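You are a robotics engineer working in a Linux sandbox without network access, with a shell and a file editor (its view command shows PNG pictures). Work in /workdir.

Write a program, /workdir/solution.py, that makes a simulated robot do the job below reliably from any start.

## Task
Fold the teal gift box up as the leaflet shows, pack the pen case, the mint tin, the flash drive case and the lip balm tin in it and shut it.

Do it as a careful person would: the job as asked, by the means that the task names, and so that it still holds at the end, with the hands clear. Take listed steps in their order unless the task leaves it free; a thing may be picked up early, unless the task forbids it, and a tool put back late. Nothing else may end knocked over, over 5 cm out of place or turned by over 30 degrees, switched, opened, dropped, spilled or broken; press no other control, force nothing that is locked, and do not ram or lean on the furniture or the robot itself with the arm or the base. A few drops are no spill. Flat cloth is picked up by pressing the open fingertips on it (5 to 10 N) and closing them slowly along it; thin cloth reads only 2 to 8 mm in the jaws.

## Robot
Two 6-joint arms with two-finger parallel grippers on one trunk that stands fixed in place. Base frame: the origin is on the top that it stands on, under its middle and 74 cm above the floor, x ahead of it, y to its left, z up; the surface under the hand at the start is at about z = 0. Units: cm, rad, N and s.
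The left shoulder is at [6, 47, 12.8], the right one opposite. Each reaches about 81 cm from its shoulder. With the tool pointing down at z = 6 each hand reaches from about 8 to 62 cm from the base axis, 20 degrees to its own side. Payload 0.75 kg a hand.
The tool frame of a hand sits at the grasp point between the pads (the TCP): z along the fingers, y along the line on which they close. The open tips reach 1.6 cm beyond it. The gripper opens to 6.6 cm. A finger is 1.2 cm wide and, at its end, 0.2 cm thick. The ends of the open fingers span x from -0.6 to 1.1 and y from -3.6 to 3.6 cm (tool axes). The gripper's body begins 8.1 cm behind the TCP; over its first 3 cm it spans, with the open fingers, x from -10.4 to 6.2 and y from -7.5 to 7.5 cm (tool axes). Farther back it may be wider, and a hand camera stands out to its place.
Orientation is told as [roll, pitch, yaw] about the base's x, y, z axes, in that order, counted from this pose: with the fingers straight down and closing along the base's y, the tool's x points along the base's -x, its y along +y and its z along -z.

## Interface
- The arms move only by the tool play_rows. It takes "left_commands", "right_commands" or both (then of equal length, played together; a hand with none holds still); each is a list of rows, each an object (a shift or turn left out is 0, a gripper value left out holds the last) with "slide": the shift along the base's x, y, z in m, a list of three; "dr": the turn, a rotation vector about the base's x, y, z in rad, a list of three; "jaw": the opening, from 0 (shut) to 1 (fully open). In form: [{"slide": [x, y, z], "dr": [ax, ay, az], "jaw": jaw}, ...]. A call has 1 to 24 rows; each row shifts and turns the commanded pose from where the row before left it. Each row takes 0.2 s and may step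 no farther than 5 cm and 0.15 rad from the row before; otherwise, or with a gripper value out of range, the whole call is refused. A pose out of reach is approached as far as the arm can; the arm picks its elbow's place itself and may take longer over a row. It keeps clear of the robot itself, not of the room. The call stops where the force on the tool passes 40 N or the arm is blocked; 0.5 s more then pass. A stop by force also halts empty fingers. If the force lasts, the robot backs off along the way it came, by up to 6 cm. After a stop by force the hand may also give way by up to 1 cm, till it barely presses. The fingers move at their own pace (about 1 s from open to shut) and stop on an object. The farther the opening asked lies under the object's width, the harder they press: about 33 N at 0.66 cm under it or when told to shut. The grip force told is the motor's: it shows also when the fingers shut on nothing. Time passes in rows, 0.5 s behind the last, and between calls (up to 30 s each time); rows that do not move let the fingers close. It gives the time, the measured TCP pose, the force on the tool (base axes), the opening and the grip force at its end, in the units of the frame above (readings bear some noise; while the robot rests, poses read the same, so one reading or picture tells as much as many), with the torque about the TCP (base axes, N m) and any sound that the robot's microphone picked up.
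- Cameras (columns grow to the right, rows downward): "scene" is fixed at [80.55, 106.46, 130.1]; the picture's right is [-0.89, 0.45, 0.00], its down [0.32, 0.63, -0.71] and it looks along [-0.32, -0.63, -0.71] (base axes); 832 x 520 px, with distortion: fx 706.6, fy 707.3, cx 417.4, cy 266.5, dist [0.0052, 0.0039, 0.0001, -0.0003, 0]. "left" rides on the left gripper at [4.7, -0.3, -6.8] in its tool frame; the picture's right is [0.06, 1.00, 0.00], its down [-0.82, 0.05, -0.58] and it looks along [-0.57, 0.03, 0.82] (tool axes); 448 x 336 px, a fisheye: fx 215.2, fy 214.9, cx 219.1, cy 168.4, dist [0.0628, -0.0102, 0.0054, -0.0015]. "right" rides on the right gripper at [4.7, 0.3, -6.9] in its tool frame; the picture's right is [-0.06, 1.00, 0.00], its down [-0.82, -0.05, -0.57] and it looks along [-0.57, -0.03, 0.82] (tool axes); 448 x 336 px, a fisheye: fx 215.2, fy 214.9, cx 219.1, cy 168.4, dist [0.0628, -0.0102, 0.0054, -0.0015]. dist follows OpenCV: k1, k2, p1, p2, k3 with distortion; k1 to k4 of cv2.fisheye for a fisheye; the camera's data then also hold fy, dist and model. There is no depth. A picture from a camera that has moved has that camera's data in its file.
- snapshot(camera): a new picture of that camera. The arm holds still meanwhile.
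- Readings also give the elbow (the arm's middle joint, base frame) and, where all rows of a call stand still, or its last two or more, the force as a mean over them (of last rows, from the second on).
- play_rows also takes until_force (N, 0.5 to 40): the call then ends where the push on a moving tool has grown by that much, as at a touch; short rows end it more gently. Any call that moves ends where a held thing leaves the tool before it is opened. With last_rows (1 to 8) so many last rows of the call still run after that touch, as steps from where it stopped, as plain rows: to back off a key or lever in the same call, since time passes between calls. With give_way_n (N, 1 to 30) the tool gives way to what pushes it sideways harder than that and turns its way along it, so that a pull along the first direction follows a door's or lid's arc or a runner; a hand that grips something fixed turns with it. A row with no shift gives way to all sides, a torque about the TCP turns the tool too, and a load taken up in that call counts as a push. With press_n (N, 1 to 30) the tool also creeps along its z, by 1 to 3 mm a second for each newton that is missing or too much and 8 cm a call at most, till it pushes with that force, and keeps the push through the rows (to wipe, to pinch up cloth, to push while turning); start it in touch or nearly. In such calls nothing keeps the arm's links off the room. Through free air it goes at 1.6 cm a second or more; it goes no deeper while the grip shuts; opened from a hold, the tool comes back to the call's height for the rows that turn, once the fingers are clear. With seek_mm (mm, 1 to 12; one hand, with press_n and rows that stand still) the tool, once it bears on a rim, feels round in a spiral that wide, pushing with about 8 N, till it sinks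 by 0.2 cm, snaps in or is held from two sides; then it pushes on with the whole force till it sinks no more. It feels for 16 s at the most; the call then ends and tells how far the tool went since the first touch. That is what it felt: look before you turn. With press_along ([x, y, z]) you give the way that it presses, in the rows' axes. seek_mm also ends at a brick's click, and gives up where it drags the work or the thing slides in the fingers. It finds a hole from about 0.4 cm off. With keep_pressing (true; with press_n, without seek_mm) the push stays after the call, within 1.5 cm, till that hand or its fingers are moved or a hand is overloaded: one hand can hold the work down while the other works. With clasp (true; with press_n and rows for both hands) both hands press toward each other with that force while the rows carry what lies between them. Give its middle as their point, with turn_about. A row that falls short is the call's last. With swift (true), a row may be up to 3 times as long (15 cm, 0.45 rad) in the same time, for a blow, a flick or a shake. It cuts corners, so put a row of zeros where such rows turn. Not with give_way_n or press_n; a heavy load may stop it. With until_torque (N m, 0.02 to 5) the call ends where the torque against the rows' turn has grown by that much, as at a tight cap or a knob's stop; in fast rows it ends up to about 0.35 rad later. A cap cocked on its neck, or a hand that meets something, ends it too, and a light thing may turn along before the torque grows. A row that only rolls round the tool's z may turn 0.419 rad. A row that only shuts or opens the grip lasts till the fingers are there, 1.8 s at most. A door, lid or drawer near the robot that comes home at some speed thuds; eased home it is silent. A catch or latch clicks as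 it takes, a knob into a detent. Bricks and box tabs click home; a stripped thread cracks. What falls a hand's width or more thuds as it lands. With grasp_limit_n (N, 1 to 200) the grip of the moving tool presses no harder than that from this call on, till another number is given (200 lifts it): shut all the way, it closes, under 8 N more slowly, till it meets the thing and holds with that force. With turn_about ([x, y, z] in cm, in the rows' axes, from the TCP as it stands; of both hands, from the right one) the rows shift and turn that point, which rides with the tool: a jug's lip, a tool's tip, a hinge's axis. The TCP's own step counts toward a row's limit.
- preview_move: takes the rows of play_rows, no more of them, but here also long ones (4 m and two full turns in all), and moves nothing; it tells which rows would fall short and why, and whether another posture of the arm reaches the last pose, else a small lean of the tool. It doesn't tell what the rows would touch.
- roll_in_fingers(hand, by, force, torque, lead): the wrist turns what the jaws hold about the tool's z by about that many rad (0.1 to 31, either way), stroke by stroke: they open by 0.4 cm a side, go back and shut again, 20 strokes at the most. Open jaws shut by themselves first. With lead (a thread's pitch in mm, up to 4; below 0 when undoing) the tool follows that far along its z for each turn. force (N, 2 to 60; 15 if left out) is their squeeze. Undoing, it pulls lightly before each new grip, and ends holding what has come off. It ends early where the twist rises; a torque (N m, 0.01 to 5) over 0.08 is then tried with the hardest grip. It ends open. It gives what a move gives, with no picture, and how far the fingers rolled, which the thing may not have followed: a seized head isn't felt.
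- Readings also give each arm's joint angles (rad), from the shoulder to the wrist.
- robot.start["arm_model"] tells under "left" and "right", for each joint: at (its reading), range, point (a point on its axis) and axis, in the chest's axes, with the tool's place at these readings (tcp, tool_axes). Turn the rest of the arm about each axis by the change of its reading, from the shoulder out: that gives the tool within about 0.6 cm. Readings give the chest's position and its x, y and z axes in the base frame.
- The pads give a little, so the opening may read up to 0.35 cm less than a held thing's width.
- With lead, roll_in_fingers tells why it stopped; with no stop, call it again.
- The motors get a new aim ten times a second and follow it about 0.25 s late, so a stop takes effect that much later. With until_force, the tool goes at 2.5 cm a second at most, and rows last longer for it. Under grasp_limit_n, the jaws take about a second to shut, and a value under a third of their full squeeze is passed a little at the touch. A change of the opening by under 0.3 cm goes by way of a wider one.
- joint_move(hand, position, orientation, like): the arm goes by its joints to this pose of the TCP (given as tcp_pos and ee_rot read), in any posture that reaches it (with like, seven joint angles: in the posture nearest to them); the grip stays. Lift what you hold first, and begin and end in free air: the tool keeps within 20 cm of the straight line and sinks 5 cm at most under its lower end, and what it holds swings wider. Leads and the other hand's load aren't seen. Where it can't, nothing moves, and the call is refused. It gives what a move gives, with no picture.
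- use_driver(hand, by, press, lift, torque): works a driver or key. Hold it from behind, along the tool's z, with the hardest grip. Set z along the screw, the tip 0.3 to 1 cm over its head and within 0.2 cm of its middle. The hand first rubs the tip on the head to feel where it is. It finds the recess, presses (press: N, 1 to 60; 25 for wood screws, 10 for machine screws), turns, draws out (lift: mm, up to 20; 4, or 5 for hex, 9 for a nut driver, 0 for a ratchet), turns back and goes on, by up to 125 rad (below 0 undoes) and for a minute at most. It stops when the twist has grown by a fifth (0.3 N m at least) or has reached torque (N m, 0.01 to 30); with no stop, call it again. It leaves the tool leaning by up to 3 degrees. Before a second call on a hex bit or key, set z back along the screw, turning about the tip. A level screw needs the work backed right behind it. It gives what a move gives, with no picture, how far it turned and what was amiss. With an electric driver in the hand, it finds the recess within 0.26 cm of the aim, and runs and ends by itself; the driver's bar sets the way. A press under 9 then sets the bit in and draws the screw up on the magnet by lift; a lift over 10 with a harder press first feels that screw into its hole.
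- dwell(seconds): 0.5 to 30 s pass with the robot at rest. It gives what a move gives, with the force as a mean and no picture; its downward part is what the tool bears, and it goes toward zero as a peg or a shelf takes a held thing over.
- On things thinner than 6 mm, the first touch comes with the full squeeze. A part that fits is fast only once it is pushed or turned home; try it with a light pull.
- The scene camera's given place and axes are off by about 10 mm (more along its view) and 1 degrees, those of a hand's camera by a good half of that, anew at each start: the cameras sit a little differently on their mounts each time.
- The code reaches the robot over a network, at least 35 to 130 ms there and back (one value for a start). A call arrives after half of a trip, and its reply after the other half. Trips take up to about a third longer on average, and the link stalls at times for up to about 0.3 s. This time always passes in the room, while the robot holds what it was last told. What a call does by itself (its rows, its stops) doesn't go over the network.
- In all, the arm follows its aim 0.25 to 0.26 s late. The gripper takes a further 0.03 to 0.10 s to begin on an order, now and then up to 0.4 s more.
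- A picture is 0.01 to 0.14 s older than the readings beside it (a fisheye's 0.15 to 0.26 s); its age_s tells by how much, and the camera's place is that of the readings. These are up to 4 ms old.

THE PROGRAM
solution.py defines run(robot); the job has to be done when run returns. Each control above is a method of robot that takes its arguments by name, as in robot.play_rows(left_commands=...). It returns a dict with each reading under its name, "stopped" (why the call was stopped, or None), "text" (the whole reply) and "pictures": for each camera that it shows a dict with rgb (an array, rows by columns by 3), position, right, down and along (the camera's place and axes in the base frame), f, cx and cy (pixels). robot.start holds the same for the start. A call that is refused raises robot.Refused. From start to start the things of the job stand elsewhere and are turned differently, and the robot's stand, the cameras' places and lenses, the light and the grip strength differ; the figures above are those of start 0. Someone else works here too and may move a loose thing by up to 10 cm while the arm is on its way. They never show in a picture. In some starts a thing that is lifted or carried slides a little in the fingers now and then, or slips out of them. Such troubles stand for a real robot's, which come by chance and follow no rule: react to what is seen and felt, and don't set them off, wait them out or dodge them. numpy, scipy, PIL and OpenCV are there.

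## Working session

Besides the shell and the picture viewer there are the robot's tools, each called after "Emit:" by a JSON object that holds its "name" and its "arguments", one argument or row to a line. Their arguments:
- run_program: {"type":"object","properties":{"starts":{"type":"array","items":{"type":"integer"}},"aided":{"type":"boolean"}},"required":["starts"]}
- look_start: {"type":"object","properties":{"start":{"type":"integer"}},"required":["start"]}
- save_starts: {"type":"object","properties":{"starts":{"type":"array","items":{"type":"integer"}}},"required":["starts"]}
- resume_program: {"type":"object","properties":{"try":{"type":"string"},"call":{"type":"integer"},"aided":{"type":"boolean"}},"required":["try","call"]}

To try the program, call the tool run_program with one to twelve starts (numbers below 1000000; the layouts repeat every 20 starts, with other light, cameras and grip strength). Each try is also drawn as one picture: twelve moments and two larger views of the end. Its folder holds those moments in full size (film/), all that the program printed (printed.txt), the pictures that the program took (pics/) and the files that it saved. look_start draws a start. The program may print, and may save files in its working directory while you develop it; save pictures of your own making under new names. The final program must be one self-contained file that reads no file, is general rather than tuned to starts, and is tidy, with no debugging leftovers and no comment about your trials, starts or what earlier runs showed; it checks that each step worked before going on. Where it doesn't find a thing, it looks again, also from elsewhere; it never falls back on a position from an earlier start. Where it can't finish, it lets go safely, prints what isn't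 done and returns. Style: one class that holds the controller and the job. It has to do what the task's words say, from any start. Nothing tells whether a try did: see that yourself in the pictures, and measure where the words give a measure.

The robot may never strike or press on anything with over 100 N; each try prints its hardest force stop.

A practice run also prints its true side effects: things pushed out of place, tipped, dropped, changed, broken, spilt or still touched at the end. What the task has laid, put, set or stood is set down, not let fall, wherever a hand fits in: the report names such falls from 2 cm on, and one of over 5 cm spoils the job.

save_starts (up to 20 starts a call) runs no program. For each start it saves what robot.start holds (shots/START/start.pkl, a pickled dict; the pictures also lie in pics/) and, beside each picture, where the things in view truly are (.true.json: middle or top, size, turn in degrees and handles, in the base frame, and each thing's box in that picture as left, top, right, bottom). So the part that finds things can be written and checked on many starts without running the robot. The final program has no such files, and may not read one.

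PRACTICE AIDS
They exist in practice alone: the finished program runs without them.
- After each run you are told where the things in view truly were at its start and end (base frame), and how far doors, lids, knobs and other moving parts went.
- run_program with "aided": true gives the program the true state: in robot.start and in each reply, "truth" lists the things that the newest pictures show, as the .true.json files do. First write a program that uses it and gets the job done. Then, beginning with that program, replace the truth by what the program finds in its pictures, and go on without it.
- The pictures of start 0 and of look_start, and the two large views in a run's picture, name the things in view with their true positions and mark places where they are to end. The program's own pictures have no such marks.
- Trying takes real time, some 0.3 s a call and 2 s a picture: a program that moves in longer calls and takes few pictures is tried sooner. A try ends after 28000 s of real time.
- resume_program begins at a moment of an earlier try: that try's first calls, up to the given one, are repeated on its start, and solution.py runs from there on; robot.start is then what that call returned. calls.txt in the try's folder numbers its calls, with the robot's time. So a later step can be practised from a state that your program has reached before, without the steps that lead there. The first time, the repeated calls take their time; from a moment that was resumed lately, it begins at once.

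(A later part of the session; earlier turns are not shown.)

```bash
        profile = sample(sharp, pixels[:, None] + way[:, None] * steps[:, None])
        rise = profile[:, 4:] - profile[:, :-4]
        target, seen = (pixels * way).sum(1) + steps[2:-2][rise.argmax(1)], rise.max(1) > 12
        fit = least_squares(
            lambda y: np.r_[55 * y[3:], ((project(nudged(y), points) * way).sum(1) - target)[seen]],
            x, loss="soft_l1", f_scale=0.5)
        x = fit.x
    return nudged(x), np.mean(abs(fit.fun[3:]) < 1) * seen.mean() if seen.any() else 0


def visible_edges(camera, angles):
    """Where teal should end in a picture: points, pixels, ways across, and sample numbers."""
    frames = panel_frames(angles)
    R = np.array([frames[n][0] for n in NAMES])[EDGE_PANEL]
    middle = np.einsum("nij,nj->ni", R, EDGE) + np.array([frames[n][1] for n in NAMES])[EDGE_PANEL]
    out, normal, eye = np.einsum("nij,nj->ni", R, EDGE_OUT), R[:, :, 2], camera["position"]
    sight = middle - eye
    distance = np.linalg.norm(sight, axis=1)
    sight /= distance[:, None]
    along, facing = np.cross(normal, out), (normal * sight).sum(1)
    beyond = np.cross(along, sight)
    beyond *= (np.sign((beyond * out).sum(1)) / np.linalg.norm(beyond, axis=1))[:, None]
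    points = middle + CARD / 2 * np.where(EDGE_CUT[:, None], -np.sign(facing)[:, None] * normal, beyond)
    strip = EDGE_CUT & (-(out * sight).sum(1) * CARD * camera["f"] / distance > 1.5)
    ahead = first_panel(frames, eye, points + 0.25 * beyond)
    clear = (np.isinf(ahead) | (strip & (ahead > 1 - 0.5 / distance)) | (EDGE_PANEL == 0) & EDGE_CUT
             & (ahead > 1 - 0.5 / distance)) & (first_panel(frames, eye, points) > 1 - 0.5 / distance)
    pixels, way = across(camera, points, along, beyond)
    size = np.array(camera["rgb"].shape[1::-1])
    keep = np.nonzero(clear & (abs(facing) > 0.08) & ((pixels > 4) & (pixels < size - 5)).all(1))[0]
    return points[keep], pixels[keep], way[keep], keep, frames


def teal_ends(maps, pixels, way, reach):
    """How far along each way the teal really ends, and whether it was found within reach."""
    steps = np.arange(-reach - 2, reach + 2.01, 0.5)
    line = pixels[:, None] + way[:, None] * steps[:, None]
    strength, purity, free = (sample(m, line) for m in maps)
    drop = strength[:, 3:-5] - strength[:, 5:-3]
    ends = (purity[:, :-8] > 0.25) & (purity[:, 6:-2] < 0.7 * purity[:, :-8]) & (free[:, 8:] > 0.9)
    score = np.where(ends, drop, 0) * np.exp(-0.5 * (steps[4:-4] / reach) ** 2)
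    rows, best = np.arange(len(pixels)), score.argmax(1)
    found = (score[rows, best] > 4) & (best > 0) & (best < drop.shape[1] - 1)
    a, b, c = (drop[rows, np.clip(best + k, 0, drop.shape[1] - 1)] for k in (-1, 0, 1))
    fine = np.clip(0.5 * (a - c) / np.minimum(a - 2 * b + c, -1e-6), -1, 1)
    return steps[4:-4][best] + 0.5 * fine, found


def fit_box(camera, pivot, angles, prior):
    """Fit the camera's pose (shift, turn about the pivot) and the hinges' angles to a picture.

    Gives the change of those values, their covariance, and for each panel how many of its
    edge points were in view and how many of those matched.
    """
    maps, information = colour_maps(camera["rgb"]), np.linalg.inv(prior)
    x, covariance = np.zeros(len(prior)), prior
    for reach in (32, 22, 15, 10, 6, 4, 3, 2.5):
        R = turn(x[3:6])
        view = carried(camera, R, pivot - R @ pivot + x[:3])
        bent = {name: angles[name] + change for name, change in zip(NAMES, x[6:])}
        points, pixels, way, index, frames = visible_edges(view, bent)
        slope = np.stack([((project(view, points + 0.01 * e) - pixels) * way).sum(1) for e in np.eye(3)], 1) * 100
        J = np.hstack([-slope, -np.cross(points - pivot - x[:3], slope), np.zeros((len(points), len(NAMES)))])
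        for k, name in enumerate(NAMES[1:], 1):
            (axes, shift), (_, point, axis, _) = frames[name], PANELS[name]
            swing = np.cross(axes @ [*axis, 0], points - axes @ [*point, CARD / 2] - shift)
            J[:, 6 + k] = np.radians((swing * slope).sum(1)) * CARRIES[EDGE_PANEL[index], k]
        offset, found = teal_ends(maps, pixels, way, reach)
        step, noise = np.zeros(len(x)), max(reach / 3, 1.0)
        for _ in range(4):
            weight = found / (1 + (2 * (offset - J @ step) / noise) ** 2) / noise ** 2
            covariance = np.linalg.inv(J.T @ (J * weight[:, None]) + information)
            step = covariance @ (J.T @ (weight * offset) - information @ x)
        x = x + step
    in_view = (sample(maps[2], pixels + 2 * way) > 0.9) & (sample(maps[2], pixels - 2 * way) > 0.9)
    matched = found & (abs(offset - J @ step) < 1.2)
    counts = [np.bincount(EDGE_PANEL[index][m], minlength=len(NAMES)) for m in (in_view | matched, matched)]
    return x, covariance, counts[0], counts[1]


def search_box(camera, angles, guess, spans):
    """The box's place and heading near a guess that best explain the teal in a picture."""
    _, purity, free = colour_maps(camera["rgb"])
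    evidence = cv2.GaussianBlur(np.where(purity > 0.25, 1, -free).astype(np.float32), (0, 0), 1.5)
    frames = panel_frames(angles)
    card = np.array([frames[NAMES[k]][0] @ p + frames[NAMES[k]][1]
                     for p, k in zip((EDGE - 0.9 * EDGE_OUT)[::7], EDGE_PANEL[::7])])
    around = np.array([frames[NAMES[k]][0] @ p + frames[NAMES[k]][1]
                       for p, k in zip((EDGE + 1.5 * EDGE_OUT)[::4], EDGE_PANEL[::4])])
    eye = (camera["position"] - [*guess[:2], 0]) @ about(Z, guess[2])
    around = around[np.isinf(first_panel(frames, eye, around))]
    points, sign = np.vstack([card, around]), np.r_[np.ones(len(card)), -np.ones(len(around))]
    best = (-np.inf, guess)
    for (span, sweep), step, swing in ((spans, 2, 8), ((2, 8), 0.5, 2)):
        line, (x, y, yaw) = np.arange(-span, span + 0.01, step), best[1]
        places = np.stack(np.meshgrid(x + line, y + line, 0), -1).reshape(-1, 1, 3)
        for h in yaw + np.arange(-sweep, sweep + 0.01, swing):
            score = sample(evidence, project(camera, places + points @ about(Z, h).T)) @ sign / len(sign)
            if score.max() > best[0]:
                best = (score.max(), np.array([*places[score.argmax(), 0, :2], h]))
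    return best

E
cat > src/b_ctl.py <<'E'

class BoxPacker:
    """Holds the two-arm controller, what is known of the box, and the job."""

    def __init__(self, robot):
        self.robot, self.reading = robot, robot.start
        self.arms = {hand: self.new_arm(hand, k) for k, hand in enumerate(("left", "right"))}
        # One filter holds the box's place and heading, then the errors of both arms.
        self.state = np.zeros(3 + 2 * len(ARM_SIGMA))
        self.covariance = np.diag(np.r_[2, 2, 3, ARM_SIGMA, ARM_SIGMA] ** 2)
        self.angles = dict.fromkeys(NAMES, 0.0)
        self.doubt = dict.fromkeys(NAMES, 0.2)
        self.near, self.far = "right", "left"
        for hand in self.arms:
            self.read(hand)
            self.arms[hand].command = self.read_pose(hand)
            self.hold_here(hand)

    # ------------------------------------------------------------ arms

    def new_arm(self, hand, number):
        model, chest = self.reading["arm_model"][hand], np.array([0, 0, 12.8])
        axes = np.array(model["axis"], float)[JOINTS]
        left, _, right = np.linalg.svd(np.array(model["tool_axes"]).T)
        first = 3 + number * len(ARM_SIGMA)
        return SimpleNamespace(
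            at=np.array(model["at"])[JOINTS], axes=axes / np.linalg.norm(axes, axis=1)[:, None],
            points=np.array(model["point"])[JOINTS] + chest, tcp=np.array(model["tcp"]) + chest,
            tool=left @ right, limits=np.array(model["range"])[JOINTS], mount=None,
            errors=slice(first, first + len(ARM_SIGMA)), drift=np.zeros(6), trim=np.zeros(3))

    def call(self, control, **arguments):
        reply = getattr(self.robot, control)(**arguments)
        if control != "snapshot":
            self.reading = reply
            for hand in self.arms:
                self.read(hand)
        return reply

    def read_pose(self, hand):
        turned = Rotation.from_euler("xyz", self.reading[hand + "_ee_rot"]).as_matrix()
        return np.array(self.reading[hand + "_tcp_pos"], float), turned @ DOWN

    def read(self, hand):
        arm = self.arms[hand]
        rough = np.array(self.reading[hand + "_joint angles"])[JOINTS]
        arm.q = inverse(lambda q: forward(arm, q), *self.read_pose(hand), rough)[0]
        arm.opening, arm.force = self.reading[hand + "_opening"], np.array(self.reading[hand + "_contact_force"])

    def hold_here(self, hand):
        """Plan on from where the arm has come to rest."""
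        arm = self.arms[hand]
        arm.goal, arm.aim, arm.push, arm.trim = arm.q.copy(), arm.q.copy(), np.zeros(3), np.zeros(3)

    def box_frame(self, state=None):
        x, y, yaw = (self.state if state is None else state)[:3]
        return about(Z, yaw), np.array([x, y, 0])

    def tool_pose(self, hand, q=None, state=None):
        """The tool's true place, axes and Jacobian in the box's frame."""
        arm, (B, origin) = self.arms[hand], self.box_frame(state)
        p, R, J = actual(arm, arm.q if q is None else q, (self.state if state is None else state)[arm.errors])
        return (p - origin) @ B, B.T @ R, np.vstack([B.T @ J[:3], B.T @ J[3:]])

    def tip(self, hand, finger=0, q=None):
        """Where a fingertip (-1 or 1), or the point between them, is."""
        p, R, _ = self.tool_pose(hand, q)
        return p + R @ (TIP + finger * self.arms[hand].opening / 2 * Y)

    def posture(self, hand, p, R):
        """Joint angles for a tool pose, with the wrist unflipped; None if out of reach."""
        arm, (B, origin) = self.arms[hand], self.box_frame()
        wrist = B @ (p - 20 * R[:, 2]) + origin - arm.points[1]
        waist, x_axis = np.arctan2(wrist[1], wrist[0]), B @ R[:, 0]
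        seed = np.array([waist, 0.3, 1.6, 0, 1.2, waist - np.arctan2(-x_axis[1], -x_axis[0])])
        q, miss = inverse(lambda q: self.tool_pose(hand, q), p, R, seed)
        q = (q + np.pi) % (2 * np.pi) - np.pi
        inside = (q > arm.limits[:, 0] + 0.08).all() and (q < arm.limits[:, 1] - 0.08).all()
        return q if miss < 0.05 and inside and q[2] > 0.3 and q[4] > 0.15 else None

    def play(self, plans, trim=True):
        """Play rows of (joint goal, push on the world, jaw), making up for sag and friction."""
        rows = {hand: [] for hand in plans}
        for k in range(max(map(len, plans.values()))):
            steps = {}
            for hand, plan in plans.items():
                arm, (q, push, jaw) = self.arms[hand], plan[min(k, len(plan) - 1)]
                _, _, J, weight = forward(arm, q)
                arm.trim = arm.trim * np.exp(-np.linalg.norm(J[:3] @ (q - arm.goal)) / 8)
                aim = q + J[:3].T @ (self.box_frame()[0] @ push) / 100 / STIFFNESS
                moving = abs(aim - arm.aim) > np.radians(0.06)
                arm.drift = np.where(moving, np.sign(aim - arm.aim), arm.drift)
                arm.goal, arm.push, arm.aim = q, push, np.where(moving, aim, arm.aim)
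                p, R = forward(arm, aim - SAG * weight + (FRICTION + LOAD_FRICTION * abs(weight)) * arm.drift)[:2]
                steps[hand] = (p + arm.trim - arm.command[0], turn_of(R @ arm.command[1].T), jaw)
                arm.command = (p + arm.trim, R)
            parts = 1 + int(max(max(np.linalg.norm(s[0]) / 4.9, np.linalg.norm(s[1]) / 0.148) for s in steps.values()))
            for hand, (shift, turned, jaw) in steps.items():
                row = {"slide": list(shift / 100 / parts), "dr": list(turned / parts)}
                rows[hand] += [row if jaw is None else dict(row, jaw=float(jaw))] * parts
        for first in range(0, len(rows[hand]), 24):
            reply = self.call("play_rows", **{h + "_commands": r[first:first + 24] for h, r in rows.items()})
            if reply["stopped"] or "out of reach" in reply["text"]:
                self.take_up_stop(reply)
                return False
        for hand in plans:
            arm = self.arms[hand]
            if trim and not arm.push.any():
                arm.trim += np.clip(0.8 * (forward(arm, arm.goal)[0] - forward(arm, arm.q)[0]), -0.3, 0.3)
                arm.aim = arm.q.copy()
        return True

    def take_up_stop(self, reply):
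        """Work out the commanded poses after a call that was stopped or fell short."""
        for hand, arm in self.arms.items():
            if reply["stopped"]:
                arm.command = self.read_pose(hand)
            elif hand + " hand out of reach" in reply["text"]:
                arm.command = forward(arm, arm.q - SAG * forward(arm, arm.q)[3])[:2]
            else:
                continue
            self.hold_here(hand)

    def line(self, hand, poses, step=2.5, jaw=None):
        """Rows that go straight through tool poses (place, axes, push)."""
        arm, plan = self.arms[hand], []
        q, (p0, R0, _), push0 = arm.goal, self.tool_pose(hand, arm.goal), arm.push
        for p, R, push in poses:
            turned, push = turn_of(R @ R0.T), np.zeros(3) if push is None else np.array(push, float)
            count = 1 + int(max(np.linalg.norm(p - p0) / step, np.linalg.norm(turned) / 0.11))
            for t in np.arange(1, count + 1) / count:
                q, miss = inverse(lambda a: self.tool_pose(hand, a), p0 + t * (p - p0), turn(t * turned) @ R0, q)
                if miss > 0.5:
                    raise Trouble(f"the {hand} hand cannot reach its place")
                plan.append((q, push0 + t * (push - push0), jaw))
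            p0, R0, push0 = p, R, push
        return plan

    def trace(self, hand, tips, R=None, finger=0, push=None, step=2.5, jaw=None, trim=True):
        """Lead a fingertip (-1 or 1), or the point between them, through places."""
        tips, arm = np.atleast_2d(tips), self.arms[hand]
        R = self.tool_pose(hand, arm.goal)[1] if R is None else R
        offset = R @ (TIP + finger * (arm.opening if jaw is None else 6.6 * jaw) / 2 * Y)
        pushes = push if np.ndim(push) == 2 else [push] * len(tips)
        return self.play({hand: self.line(hand, [(t - offset, R, f) for t, f in zip(tips, pushes)], step, jaw)}, trim)

    def rise(self, hand, height):
        """Rows that take the fingertips straight up to a height."""
        p, R, _ = self.tool_pose(hand, self.arms[hand].goal)
        return self.line(hand, [(p + max(0.0, height - (p + R @ TIP)[2]) * Z, R, None)], 3.5)

    def flight(self, hand, tip, R, jaw=None, height=11):
        """Rows that rise, cross by the joints and come down with the fingertips' middle at a place."""
        p = np.array(tip, float) - R @ TIP
        over = self.posture(hand, p + max(0.0, height - tip[2]) * Z, R)
        if over is None:
            raise Trouble(f"the {hand} hand cannot reach its place")
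        plan = self.rise(hand, height)
        start = plan[-1][0]
        way = np.linalg.norm(self.tool_pose(hand, over)[0] - self.tool_pose(hand, start)[0])
        count = 1 + int(max(way / 3.5, abs(over - start).max() / 0.12))
        plan += [(start + t * (over - start), np.zeros(3), jaw) for t in np.arange(1, count + 1) / count]
        for z in np.linspace(height, tip[2], 2 + int((height - tip[2]) / 2.5))[1:] if tip[2] < height else []:
            over = inverse(lambda q: self.tool_pose(hand, q), p + (z - tip[2]) * Z, R, over)[0]
            plan.append((over, np.zeros(3), jaw))
        return plan

    def fly(self, hand, tip, R, jaw=None, height=11):
        if not self.play({hand: self.flight(hand, tip, R, jaw, height)}):
            raise Trouble(f"the {hand} hand was stopped on its way")

    def wait(self, seconds):
        self.call("dwell", seconds=seconds)

    def park(self, hand):
        """Swing a hand out to its own side by the joints; this also makes its command known."""
        arm = self.arms[hand]
        self.play({hand: self.rise(hand, 16)})
        place = np.array([30, np.sign(arm.points[1, 1]) * 44, 24])
        self.call("joint_move", hand=hand, position=place.tolist(), orientation=[0, 0, 0])
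        arm.command = (place, DOWN)
        self.hold_here(hand)

    # ------------------------------------------------------------ looking

    def picture(self, hand):
        """A hand camera's picture, with the camera's true place in the box's frame."""
        self.wait(0.5)
        arm, camera = self.arms[hand], self.call("snapshot", camera=hand)["pictures"][hand]
        if arm.mount is None or arm.mount[1] < 0.8 and arm.opening > 6:
            p, R = self.read_pose(hand)
            mount = mount_from_fingers(carried(camera, R.T, -p @ R), arm.opening)
            if arm.mount is None or mount[1] > arm.mount[1]:
                arm.mount = mount
        p, R, _ = self.tool_pose(hand)
        return carried(dict(arm.mount[0], rgb=camera["rgb"]), R, p)

    def loosen(self, shift, yaw):
        """Allow for the box having moved."""
        self.covariance[:3, :3] += np.diag([shift, shift, yaw]) ** 2

    def expect(self, name, angle, doubt):
        self.angles[name], self.doubt[name] = angle, doubt

    def match(self, hand, camera):
        """Fit the box to a hand's picture; gives the filter's next values and the match's tally."""
        pivot, (_, R, _) = self.tip(hand), self.tool_pose(hand)
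        H = np.zeros((6, len(self.state)))
        for k in [0, 1, 2, *range(len(self.state))[self.arms[hand].errors]]:
            p, turned, _ = self.tool_pose(hand, state=self.state + 1e-5 * np.eye(len(self.state))[k])
            H[:, k] = np.r_[p + turned @ TIP - pivot, turn_of(turned @ R.T)] / 1e-5
        covariance = self.covariance.copy()
        shifts = self.arms[hand].errors.start + np.arange(6, 9)
        covariance[shifts, shifts] += 0.07 ** 2
        spread = H @ covariance @ H.T + np.diag([0.04] * 3 + [0.005] * 3) ** 2
        prior = np.diag(np.r_[np.zeros(6), [self.doubt[n] for n in NAMES]] ** 2)
        prior[:6, :6] = spread
        x, after, in_view, matched = fit_box(camera, pivot, self.angles, prior)
        gain = covariance @ H.T @ np.linalg.inv(spread)
        return SimpleNamespace(
            state=self.state + gain @ x[:6], covariance=covariance - gain @ (spread - after[:6, :6]) @ gain.T,
            angles={n: self.angles[n] + c for n, c in zip(NAMES, x[6:])},
            doubt={n: min(self.doubt[n], max(1.5, 2 * s)) for n, s in zip(NAMES, np.sqrt(np.diag(after))[6:])},
            in_view=dict(zip(NAMES, in_view)), matched=dict(zip(NAMES, matched)),
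            good=matched.sum() >= 30 and matched.sum() > 0.6 * in_view.sum())

    def look(self, hand):
        """Update the box's place, its hinges and the arm's errors from a hand's picture."""
        found = self.match(hand, self.picture(hand))
        if found.good:
            self.state, self.covariance = found.state, found.covariance
            self.angles, self.doubt = found.angles, found.doubt
        return found
E
cat > src/c_job.py <<'E'

    # ------------------------------------------------------------ the job

    def find_blank(self):
        for hand in self.arms:
            self.park(hand)
        camera = self.call("snapshot", camera="scene")["pictures"]["scene"]
        score, self.state[:3] = search_box(camera, self.angles, np.array([22, 0, 0]), (30, 180))
        if self.box_frame()[0][1, 1] < 0:
            self.near, self.far = self.far, self.near
        N, F = self.near, self.far
        self.play({N: self.flight(N, (0, -13, 14), leaning(-90, 15), 1), F: self.flight(F, (0, 13, 14), leaning(90, 25, 180), 1)})
        self.look(N); self.look(F)
        self.play({N: self.flight(N, (3, -11, 7), leaning(-90, 15, 70), 1, 8), F: self.flight(F, (2, 14, 7), leaning(90, 25, 240), 1, 8)})
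        self.look(N); self.look(F)

    def pin(self, hand, at, R, force=18):
        self.fly(hand, (*at, 1.5), R, 1)
        self.trace(hand, (*at, 0.35), push=-force * Z, step=0.4)

    def lift(self, hand, name, at, way, width, R, finger, top=56, force=12):
        hinge, out = np.array([*at, 0.0]), heading(way)
        low = CARD * np.sqrt(1 - R[2, 2] ** 2)
        self.fly(hand, hinge + (width + 1) * out + 2.5 * Z - finger * 3.3 * R[:, 1], R, 1)
        self.loosen(0.15, 0.5); self.look(hand)
        start = hinge + (width + 0.75) * out
        self.trace(hand, start + (low + 0.5) * Z, R, finger)
        self.trace(hand, start + (low - 0.05) * Z, R, finger, -3 * Z, 0.25)
        low = self.tip(hand, finger)[2]
        self.note('down', self.tip(hand, finger) - start)
        self.trace(hand, [hinge + width * out + low * Z] * 2, R, finger, [-2 * Z - 2 * out, -2 * Z - force * out], 0.25)
        self.note('push', self.tip(hand, finger) - hinge - width * out)
        arc = [out * np.cos(a) + Z * np.sin(a) for a in np.radians(np.arange(8, top + 1, 8))]
        self.trace(hand, [hinge + low * Z + width * e for e in arc], R, finger, [-force * e for e in arc])
        self.trace(hand, [hinge + (width + 1.2) * arc[-1], hinge + (width + 1.5) * out + 3.5 * Z], R, finger, step=1)
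        self.expect(name, 25, 15); self.loosen(0.2, 0.7); self.look(hand)

    def bend(self, hand, name, at, way, width, R, finger, top=126, hold=5):
        hinge, out, r = np.array([*at, CARD / 2]), heading(way), width - 1
        def under(angle):
            a = np.radians(angle)
            return hinge + r * (out * np.cos(a) + Z * np.sin(a)) + 0.3 * (out * np.sin(a) - Z * np.cos(a))
        self.trace(hand, hinge + (width + 0.8) * out + 0.6 * Z, R, finger, step=1.5)
        self.trace(hand, [hinge + (r + .3) * out + 0.6 * Z] + [under(a) for a in np.linspace(30, top, 10)], R, finger, step=1, trim=False)
        self.wait(hold)
        self.trace(hand, [under(a) for a in np.linspace(top, 55, 5)] + [hinge + (r + 1) * out + 6 * Z], R, finger)
        self.expect(name, 0.6 * (top - 5), 10); self.loosen(0.2, 0.7); self.look(hand)

    def ear(self, hand, su, sv, R, top=150, r=4.2, z=2.4):
        hinge = np.array([6.9 * su, 9.9 * sv, z])
        at = lambda a: hinge + r * np.array([su * np.cos(np.radians(a)), -sv * np.sin(np.radians(a)), 0])
        self.fly(hand, (11 * su, 13.5 * sv, z), R, 0, 8)
        self.trace(hand, [at(a) for a in np.linspace(-20, top - 20, 10)], step=1.2, trim=False)
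        self.wait(1)
        self.trace(hand, [at(a) for a in np.linspace(top - 20, 55, 4)] + [at(55) + 6 * Z])
        self.expect(('front' if su > 0 else 'back') + ' ear' + ('+' if sv > 0 else '-'), 80, 12)

    def side_near(self):
        N, F = self.near, self.far
        self.pin(F, (1, 4), leaning(90, 20, -90))
        self.lift(N, 'side-', (3, -9.65), -90, 4.7, leaning(-90, 12), -1)
        self.bend(N, 'side-', (1, -9.65), -90, 4.7, leaning(-90, 25), -1)

    def side_far(self):
        N, F = self.near, self.far
        self.fly(F, (0, 14, 11), leaning(90, 25, 180))
        self.pin(N, (0, -4), leaning(-90, 12, -90))
        self.lift(F, 'side+', (0, 9.65), 90, 4.7, leaning(90, 25, 180), 1)
        self.bend(F, 'side+', (0, 9.65), 90, 4.7, leaning(90, 28, 180), 1)

    def ears_far(self):
        N, F = self.near, self.far
        self.ear(F, 1, 1, leaning(90, 20, 180)); self.ear(F, -1, 1, leaning(90, 20, 180))

    def ears_near(self):
        N, F = self.near, self.far
        self.fly(N, (0, -14, 11), leaning(-90, 12)); self.loosen(0.2, 0.7); self.look(N)
        self.pin(F, (0, 3.5), leaning(90, 20, -90))
        self.ear(N, -1, -1, leaning(-90, 12)); self.ear(N, 1, -1, leaning(-90, 12))
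        self.fly(N, (6, -10, 10), leaning(-90, 12), 1); self.loosen(0.2, 0.7); self.look(N)

    STEPS = 'find_blank side_near side_far ears_far ears_near'.split()
E
cat > harness.py <<'E'
import sys,pickle,copy,glob,numpy as np,cv2
np.set_printoptions(precision=2,suppress=True,linewidth=200)
def load():
    import types; m=types.ModuleType('core'); sys.modules['core']=m
    exec(compile(''.join(open(f).read() for f in sorted(glob.glob('/workdir/src/*.py'))),'core','exec'),m.__dict__); return m
core=load()
TN={'front wall':'front','wall top':'top','inner wall':'inner','back wall':'back','lid':'lid','lid flap':'flap'}
for w,g in(('left','-'),('right','+')): TN.update({w+' side':'side'+g,w+' front ear':'front ear'+g,w+' back ear':'back ear'+g,w+' lid wing':'wing'+g})
sh=lambda n:n.replace('front ear','fe').replace('back ear','be').replace('side','s').replace('wing','w')
class H(core.BoxPacker):
    def __init__(s,robot,frm=None):
        s.f=open('log.txt','w'); s.n=0; s.tang={}; s.tbox=None; s.pics=[]; s.states={}; s.last={}; s.titems={}
        if frm:
            st=pickle.load(open(glob.glob(f'/workdir/runs/{frm[0]}*/states.pkl')[0],'rb'))[frm[1]]
            s.__dict__.update(st); s.robot=robot
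        else: super().__init__(robot); s.truth(robot.start)
    def note(s,*a): print(s.n,*a,file=s.f,flush=True)
    def truth(s,r):
        for t in r.get('truth') or []:
            if t['name']=='teal gift box': s.tbox=(*t['centre'],t['yaw'],t['tilt'])
            elif 'now' in t: s.tang[TN[t['name'][14:]]]=t['now']
            else: s.titems[t['name']]=t
    def changes(s):
        o=[f'{sh(k)}={v:.0f}' for k,v in s.tang.items() if abs(v-s.last.get(k,0))>.9]
        s.last.update({k:v for k,v in s.tang.items() if abs(v-s.last.get(k,0))>.9})
        if s.tbox and np.abs(np.array(s.tbox)-s.last.get('box',0)).max()>.15: o.append('box%s'%list(s.tbox)); s.last['box']=np.array(s.tbox)
        return ' '.join(o)
    def call(s,control,**k):
        s.n+=1; r=super().call(control,**k); s.truth(r)
        ex=[l[:170] for l in r['text'].split('\n') if l and not l.startswith(('left_','right_','clock','chest','left joints','right joints','stops so far'))] if control!='snapshot' else []
        if ex: s.note('  TXT',ex)
        if control=='dwell' and k['seconds']>.6: s.note('wait',s.changes())
        if control=='snapshot':
            for c,p in r['pictures'].items(): cv2.imwrite(f'p{s.n:03d}{c[0]}.png',p['rgb'][:,:,::-1])
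        return r
    def play(s,plans,*a,**k):
        ok=super().play(plans,*a,**k); o=[]
        for h in plans:
            A=s.arms[h]; e=s.tip(h)-s.tip(h,q=A.goal)
            o.append(f"{h[0]} e{e.round(1)} F{A.force.round().astype(int)}" if abs(e).max()>.35 or abs(A.force).max()>12 else '')
        c=s.changes()
        if c or any(o): s.note(sys._getframe(2).f_code.co_name,*o,c)
        return ok
    def match(s,h,cam):
        s.pics.append((s.n,h,cam,s.snapshot(),)); t0=s.tip(h); f=super().match(h,cam); old=s.state; s.state=f.state; d=s.tip(h)-t0; s.state=old
        s.note('look',h[0],'' if f.good else 'BAD',f'{sum(f.matched.values())}/{sum(f.in_view.values())}','d',d,' '.join(f'{sh(n)}={f.angles[n]:.0f}~{f.doubt[n]:.0f}({s.tang.get(n,np.nan):.0f})' for n in f.angles if s.doubt[n]>2))
        return f
    def snapshot(s):
        d={k:v for k,v in s.__dict__.items() if k not in('f','robot','pics','states')}
        d['reading']={k:v for k,v in s.reading.items() if k not in('pictures','truth')}
        return copy.deepcopy(d)
    def shot(s,c): s.call('snapshot',camera=c)
def go(robot,frm=None,steps=None,shots=True):
    d=H(robot,frm)
    if steps is None: steps=d.STEPS[d.STEPS.index(frm[1]) if frm else 0:]
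    try:
        for st in steps:
            d.states[st]=d.snapshot(); d.note('=====',st,d.reading['clock']); getattr(d,st)()
        d.states['end']=d.snapshot(); d.note('===== end',d.reading['clock'])
    except core.Trouble as e: d.note('TROUBLE',e)
    finally:
        pickle.dump(d.states,open('states.pkl','wb')); pickle.dump(d.pics,open('pics.pkl','wb'))
    for c in('left','right','scene') if shots else (): d.shot(c)
E
cat > solution.py <<'E'
import sys; sys.path.insert(0,'/workdir')
import harness
def run(robot): harness.go(robot)
E
cat > t9.py <<'E'
from harness import *; import time,json
for i in range(20):
    s=pickle.load(open(f'shots/{i}/start.pkl','rb')); t=time.time()
    r=core.search_box(s['pictures']['scene'],dict.fromkeys(core.NAMES,0.),np.array([22,0,0]),(30,180))
    class R: start=s
    d=core.BoxPacker(R); p,Rr=d.read_pose('left'); m=core.mount_from_fingers(core.carried(s['pictures']['left'],Rr.T,-p@Rr),s['left_opening'])
    print(i,round(r[0],2),r[1],round(time.time()-t,1),m[0]['position'],round(m[1],2),s['left_tcp_pos'],s['right_tcp_pos'])
E
python t9.py
```

```text
0 0.87 [ 27. -13.   0.] 1.6 [ 4.73 -0.65 -6.59] 0.89 [34.29, 42.51, 31.26] [39.6, -46.93, 20.46]
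1 0.63 [ 32.5 -14.5   0. ] 1.3 [ 5.15 -0.37 -6.48] 0.91 [38.17, 31.61, 23.46] [34.72, -7.06, 20.62]
2 0.92 [ 20.  -16.5   0. ] 1.3 [ 4.5  -0.52 -5.67] 0.85 [28.1, 21.59, 30.66] [34.69, -7.08, 20.54]
3 0.72 [ 21.  -16.5   0. ] 1.3 [ 5.47 -0.26 -6.87] 0.93 [30.38, 37.52, 25.08] [35.27, -3.25, 20.58]
4 0.81 [ 18.  -19.5   0. ] 1.3 [ 5.02 -0.24 -6.67] 0.93 [43.99, 33.74, 20.73] [34.96, -5.68, 20.62]
5 0.73 [ 22.  -12.5   0. ] 1.4 [ 5.08 -0.71 -6.76] 0.91 [36.48, 30.57, 25.7] [34.16, -9.39, 23.28]
6 0.76 [ 21. -16.   0.] 1.4 [ 4.72  0.02 -5.85] 0.93 [35.19, 22.7, 20.85] [35.0, -5.37, 20.56]
7 0.55 [ 22. -19.   0.] 1.1 [ 5.09 -0.34 -7.25] 0.93 [35.26, 28.97, 27.49] [35.31, -3.06, 20.5]
8 0.79 [ 20.5 -15.5   0. ] 1.4 [ 4.27 -0.47 -7.14] 0.87 [30.0, 29.25, 33.18] [39.58, -47.01, 20.45]
9 0.94 [ 20.5 -15.    0. ] 1.4 [ 3.85  0.39 -5.53] 0.93 [37.06, 34.89, 28.48] [39.59, -47.04, 20.44]
10 0.94 [ 30.5 -15.    0. ] 1.4 [ 5.24 -0.33 -6.03] 0.91 [34.45, 23.77, 25.65] [33.98, -10.16, 22.69]
11 0.94 [ 29.5 -17.   -2. ] 1.2 [ 3.7  -0.15 -5.44] 0.96 [32.97, 13.02, 20.76] [31.91, -15.42, 20.8]
12 0.85 [ 22. -14.   0.] 1.3 [ 4.38 -0.69 -6.02] 0.91 [27.72, 31.4, 33.32] [35.23, -3.62, 20.59]
13 0.79 [ 24.  -18.5   0. ] 1.2 [ 4.26 -0.38 -6.5 ] 0.94 [41.89, 41.75, 26.31] [35.0, -5.29, 20.56]
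14 0.81 [ 24. -14.   0.] 1.4 [ 4.3  -0.28 -7.17] 0.98 [27.48, 22.43, 32.34] [28.96, -0.66, 20.61]
15 0.76 [ 21. -19.   0.] 1.3 [ 4.54 -0.33 -6.72] 0.94 [40.66, 32.24, 24.59] [34.9, -6.18, 23.71]
16 0.62 [ 24.  -16.5   0. ] 1.3 [ 5.   -0.22 -6.75] 0.89 [27.5, 31.58, 33.29] [28.96, -0.31, 20.5]
17 0.77 [  10.    16.5 -180. ] 1.3 [ 4.29 -0.36 -6.41] 0.94 [35.3, 2.75, 20.58] [37.16, -34.65, 25.88]
18 0.85 [ 24.  -12.5  -2. ] 1.4 [ 4.4   0.4  -6.73] 0.85 [40.77, 38.23, 24.47] [28.9, 1.44, 20.44]
19 0.56 [   6.  -18. -182.] 1.4 [ 4.72 -0.2  -7.04] 0.94 [33.87, 24.61, 26.34] [34.77, -6.8, 20.61]
```

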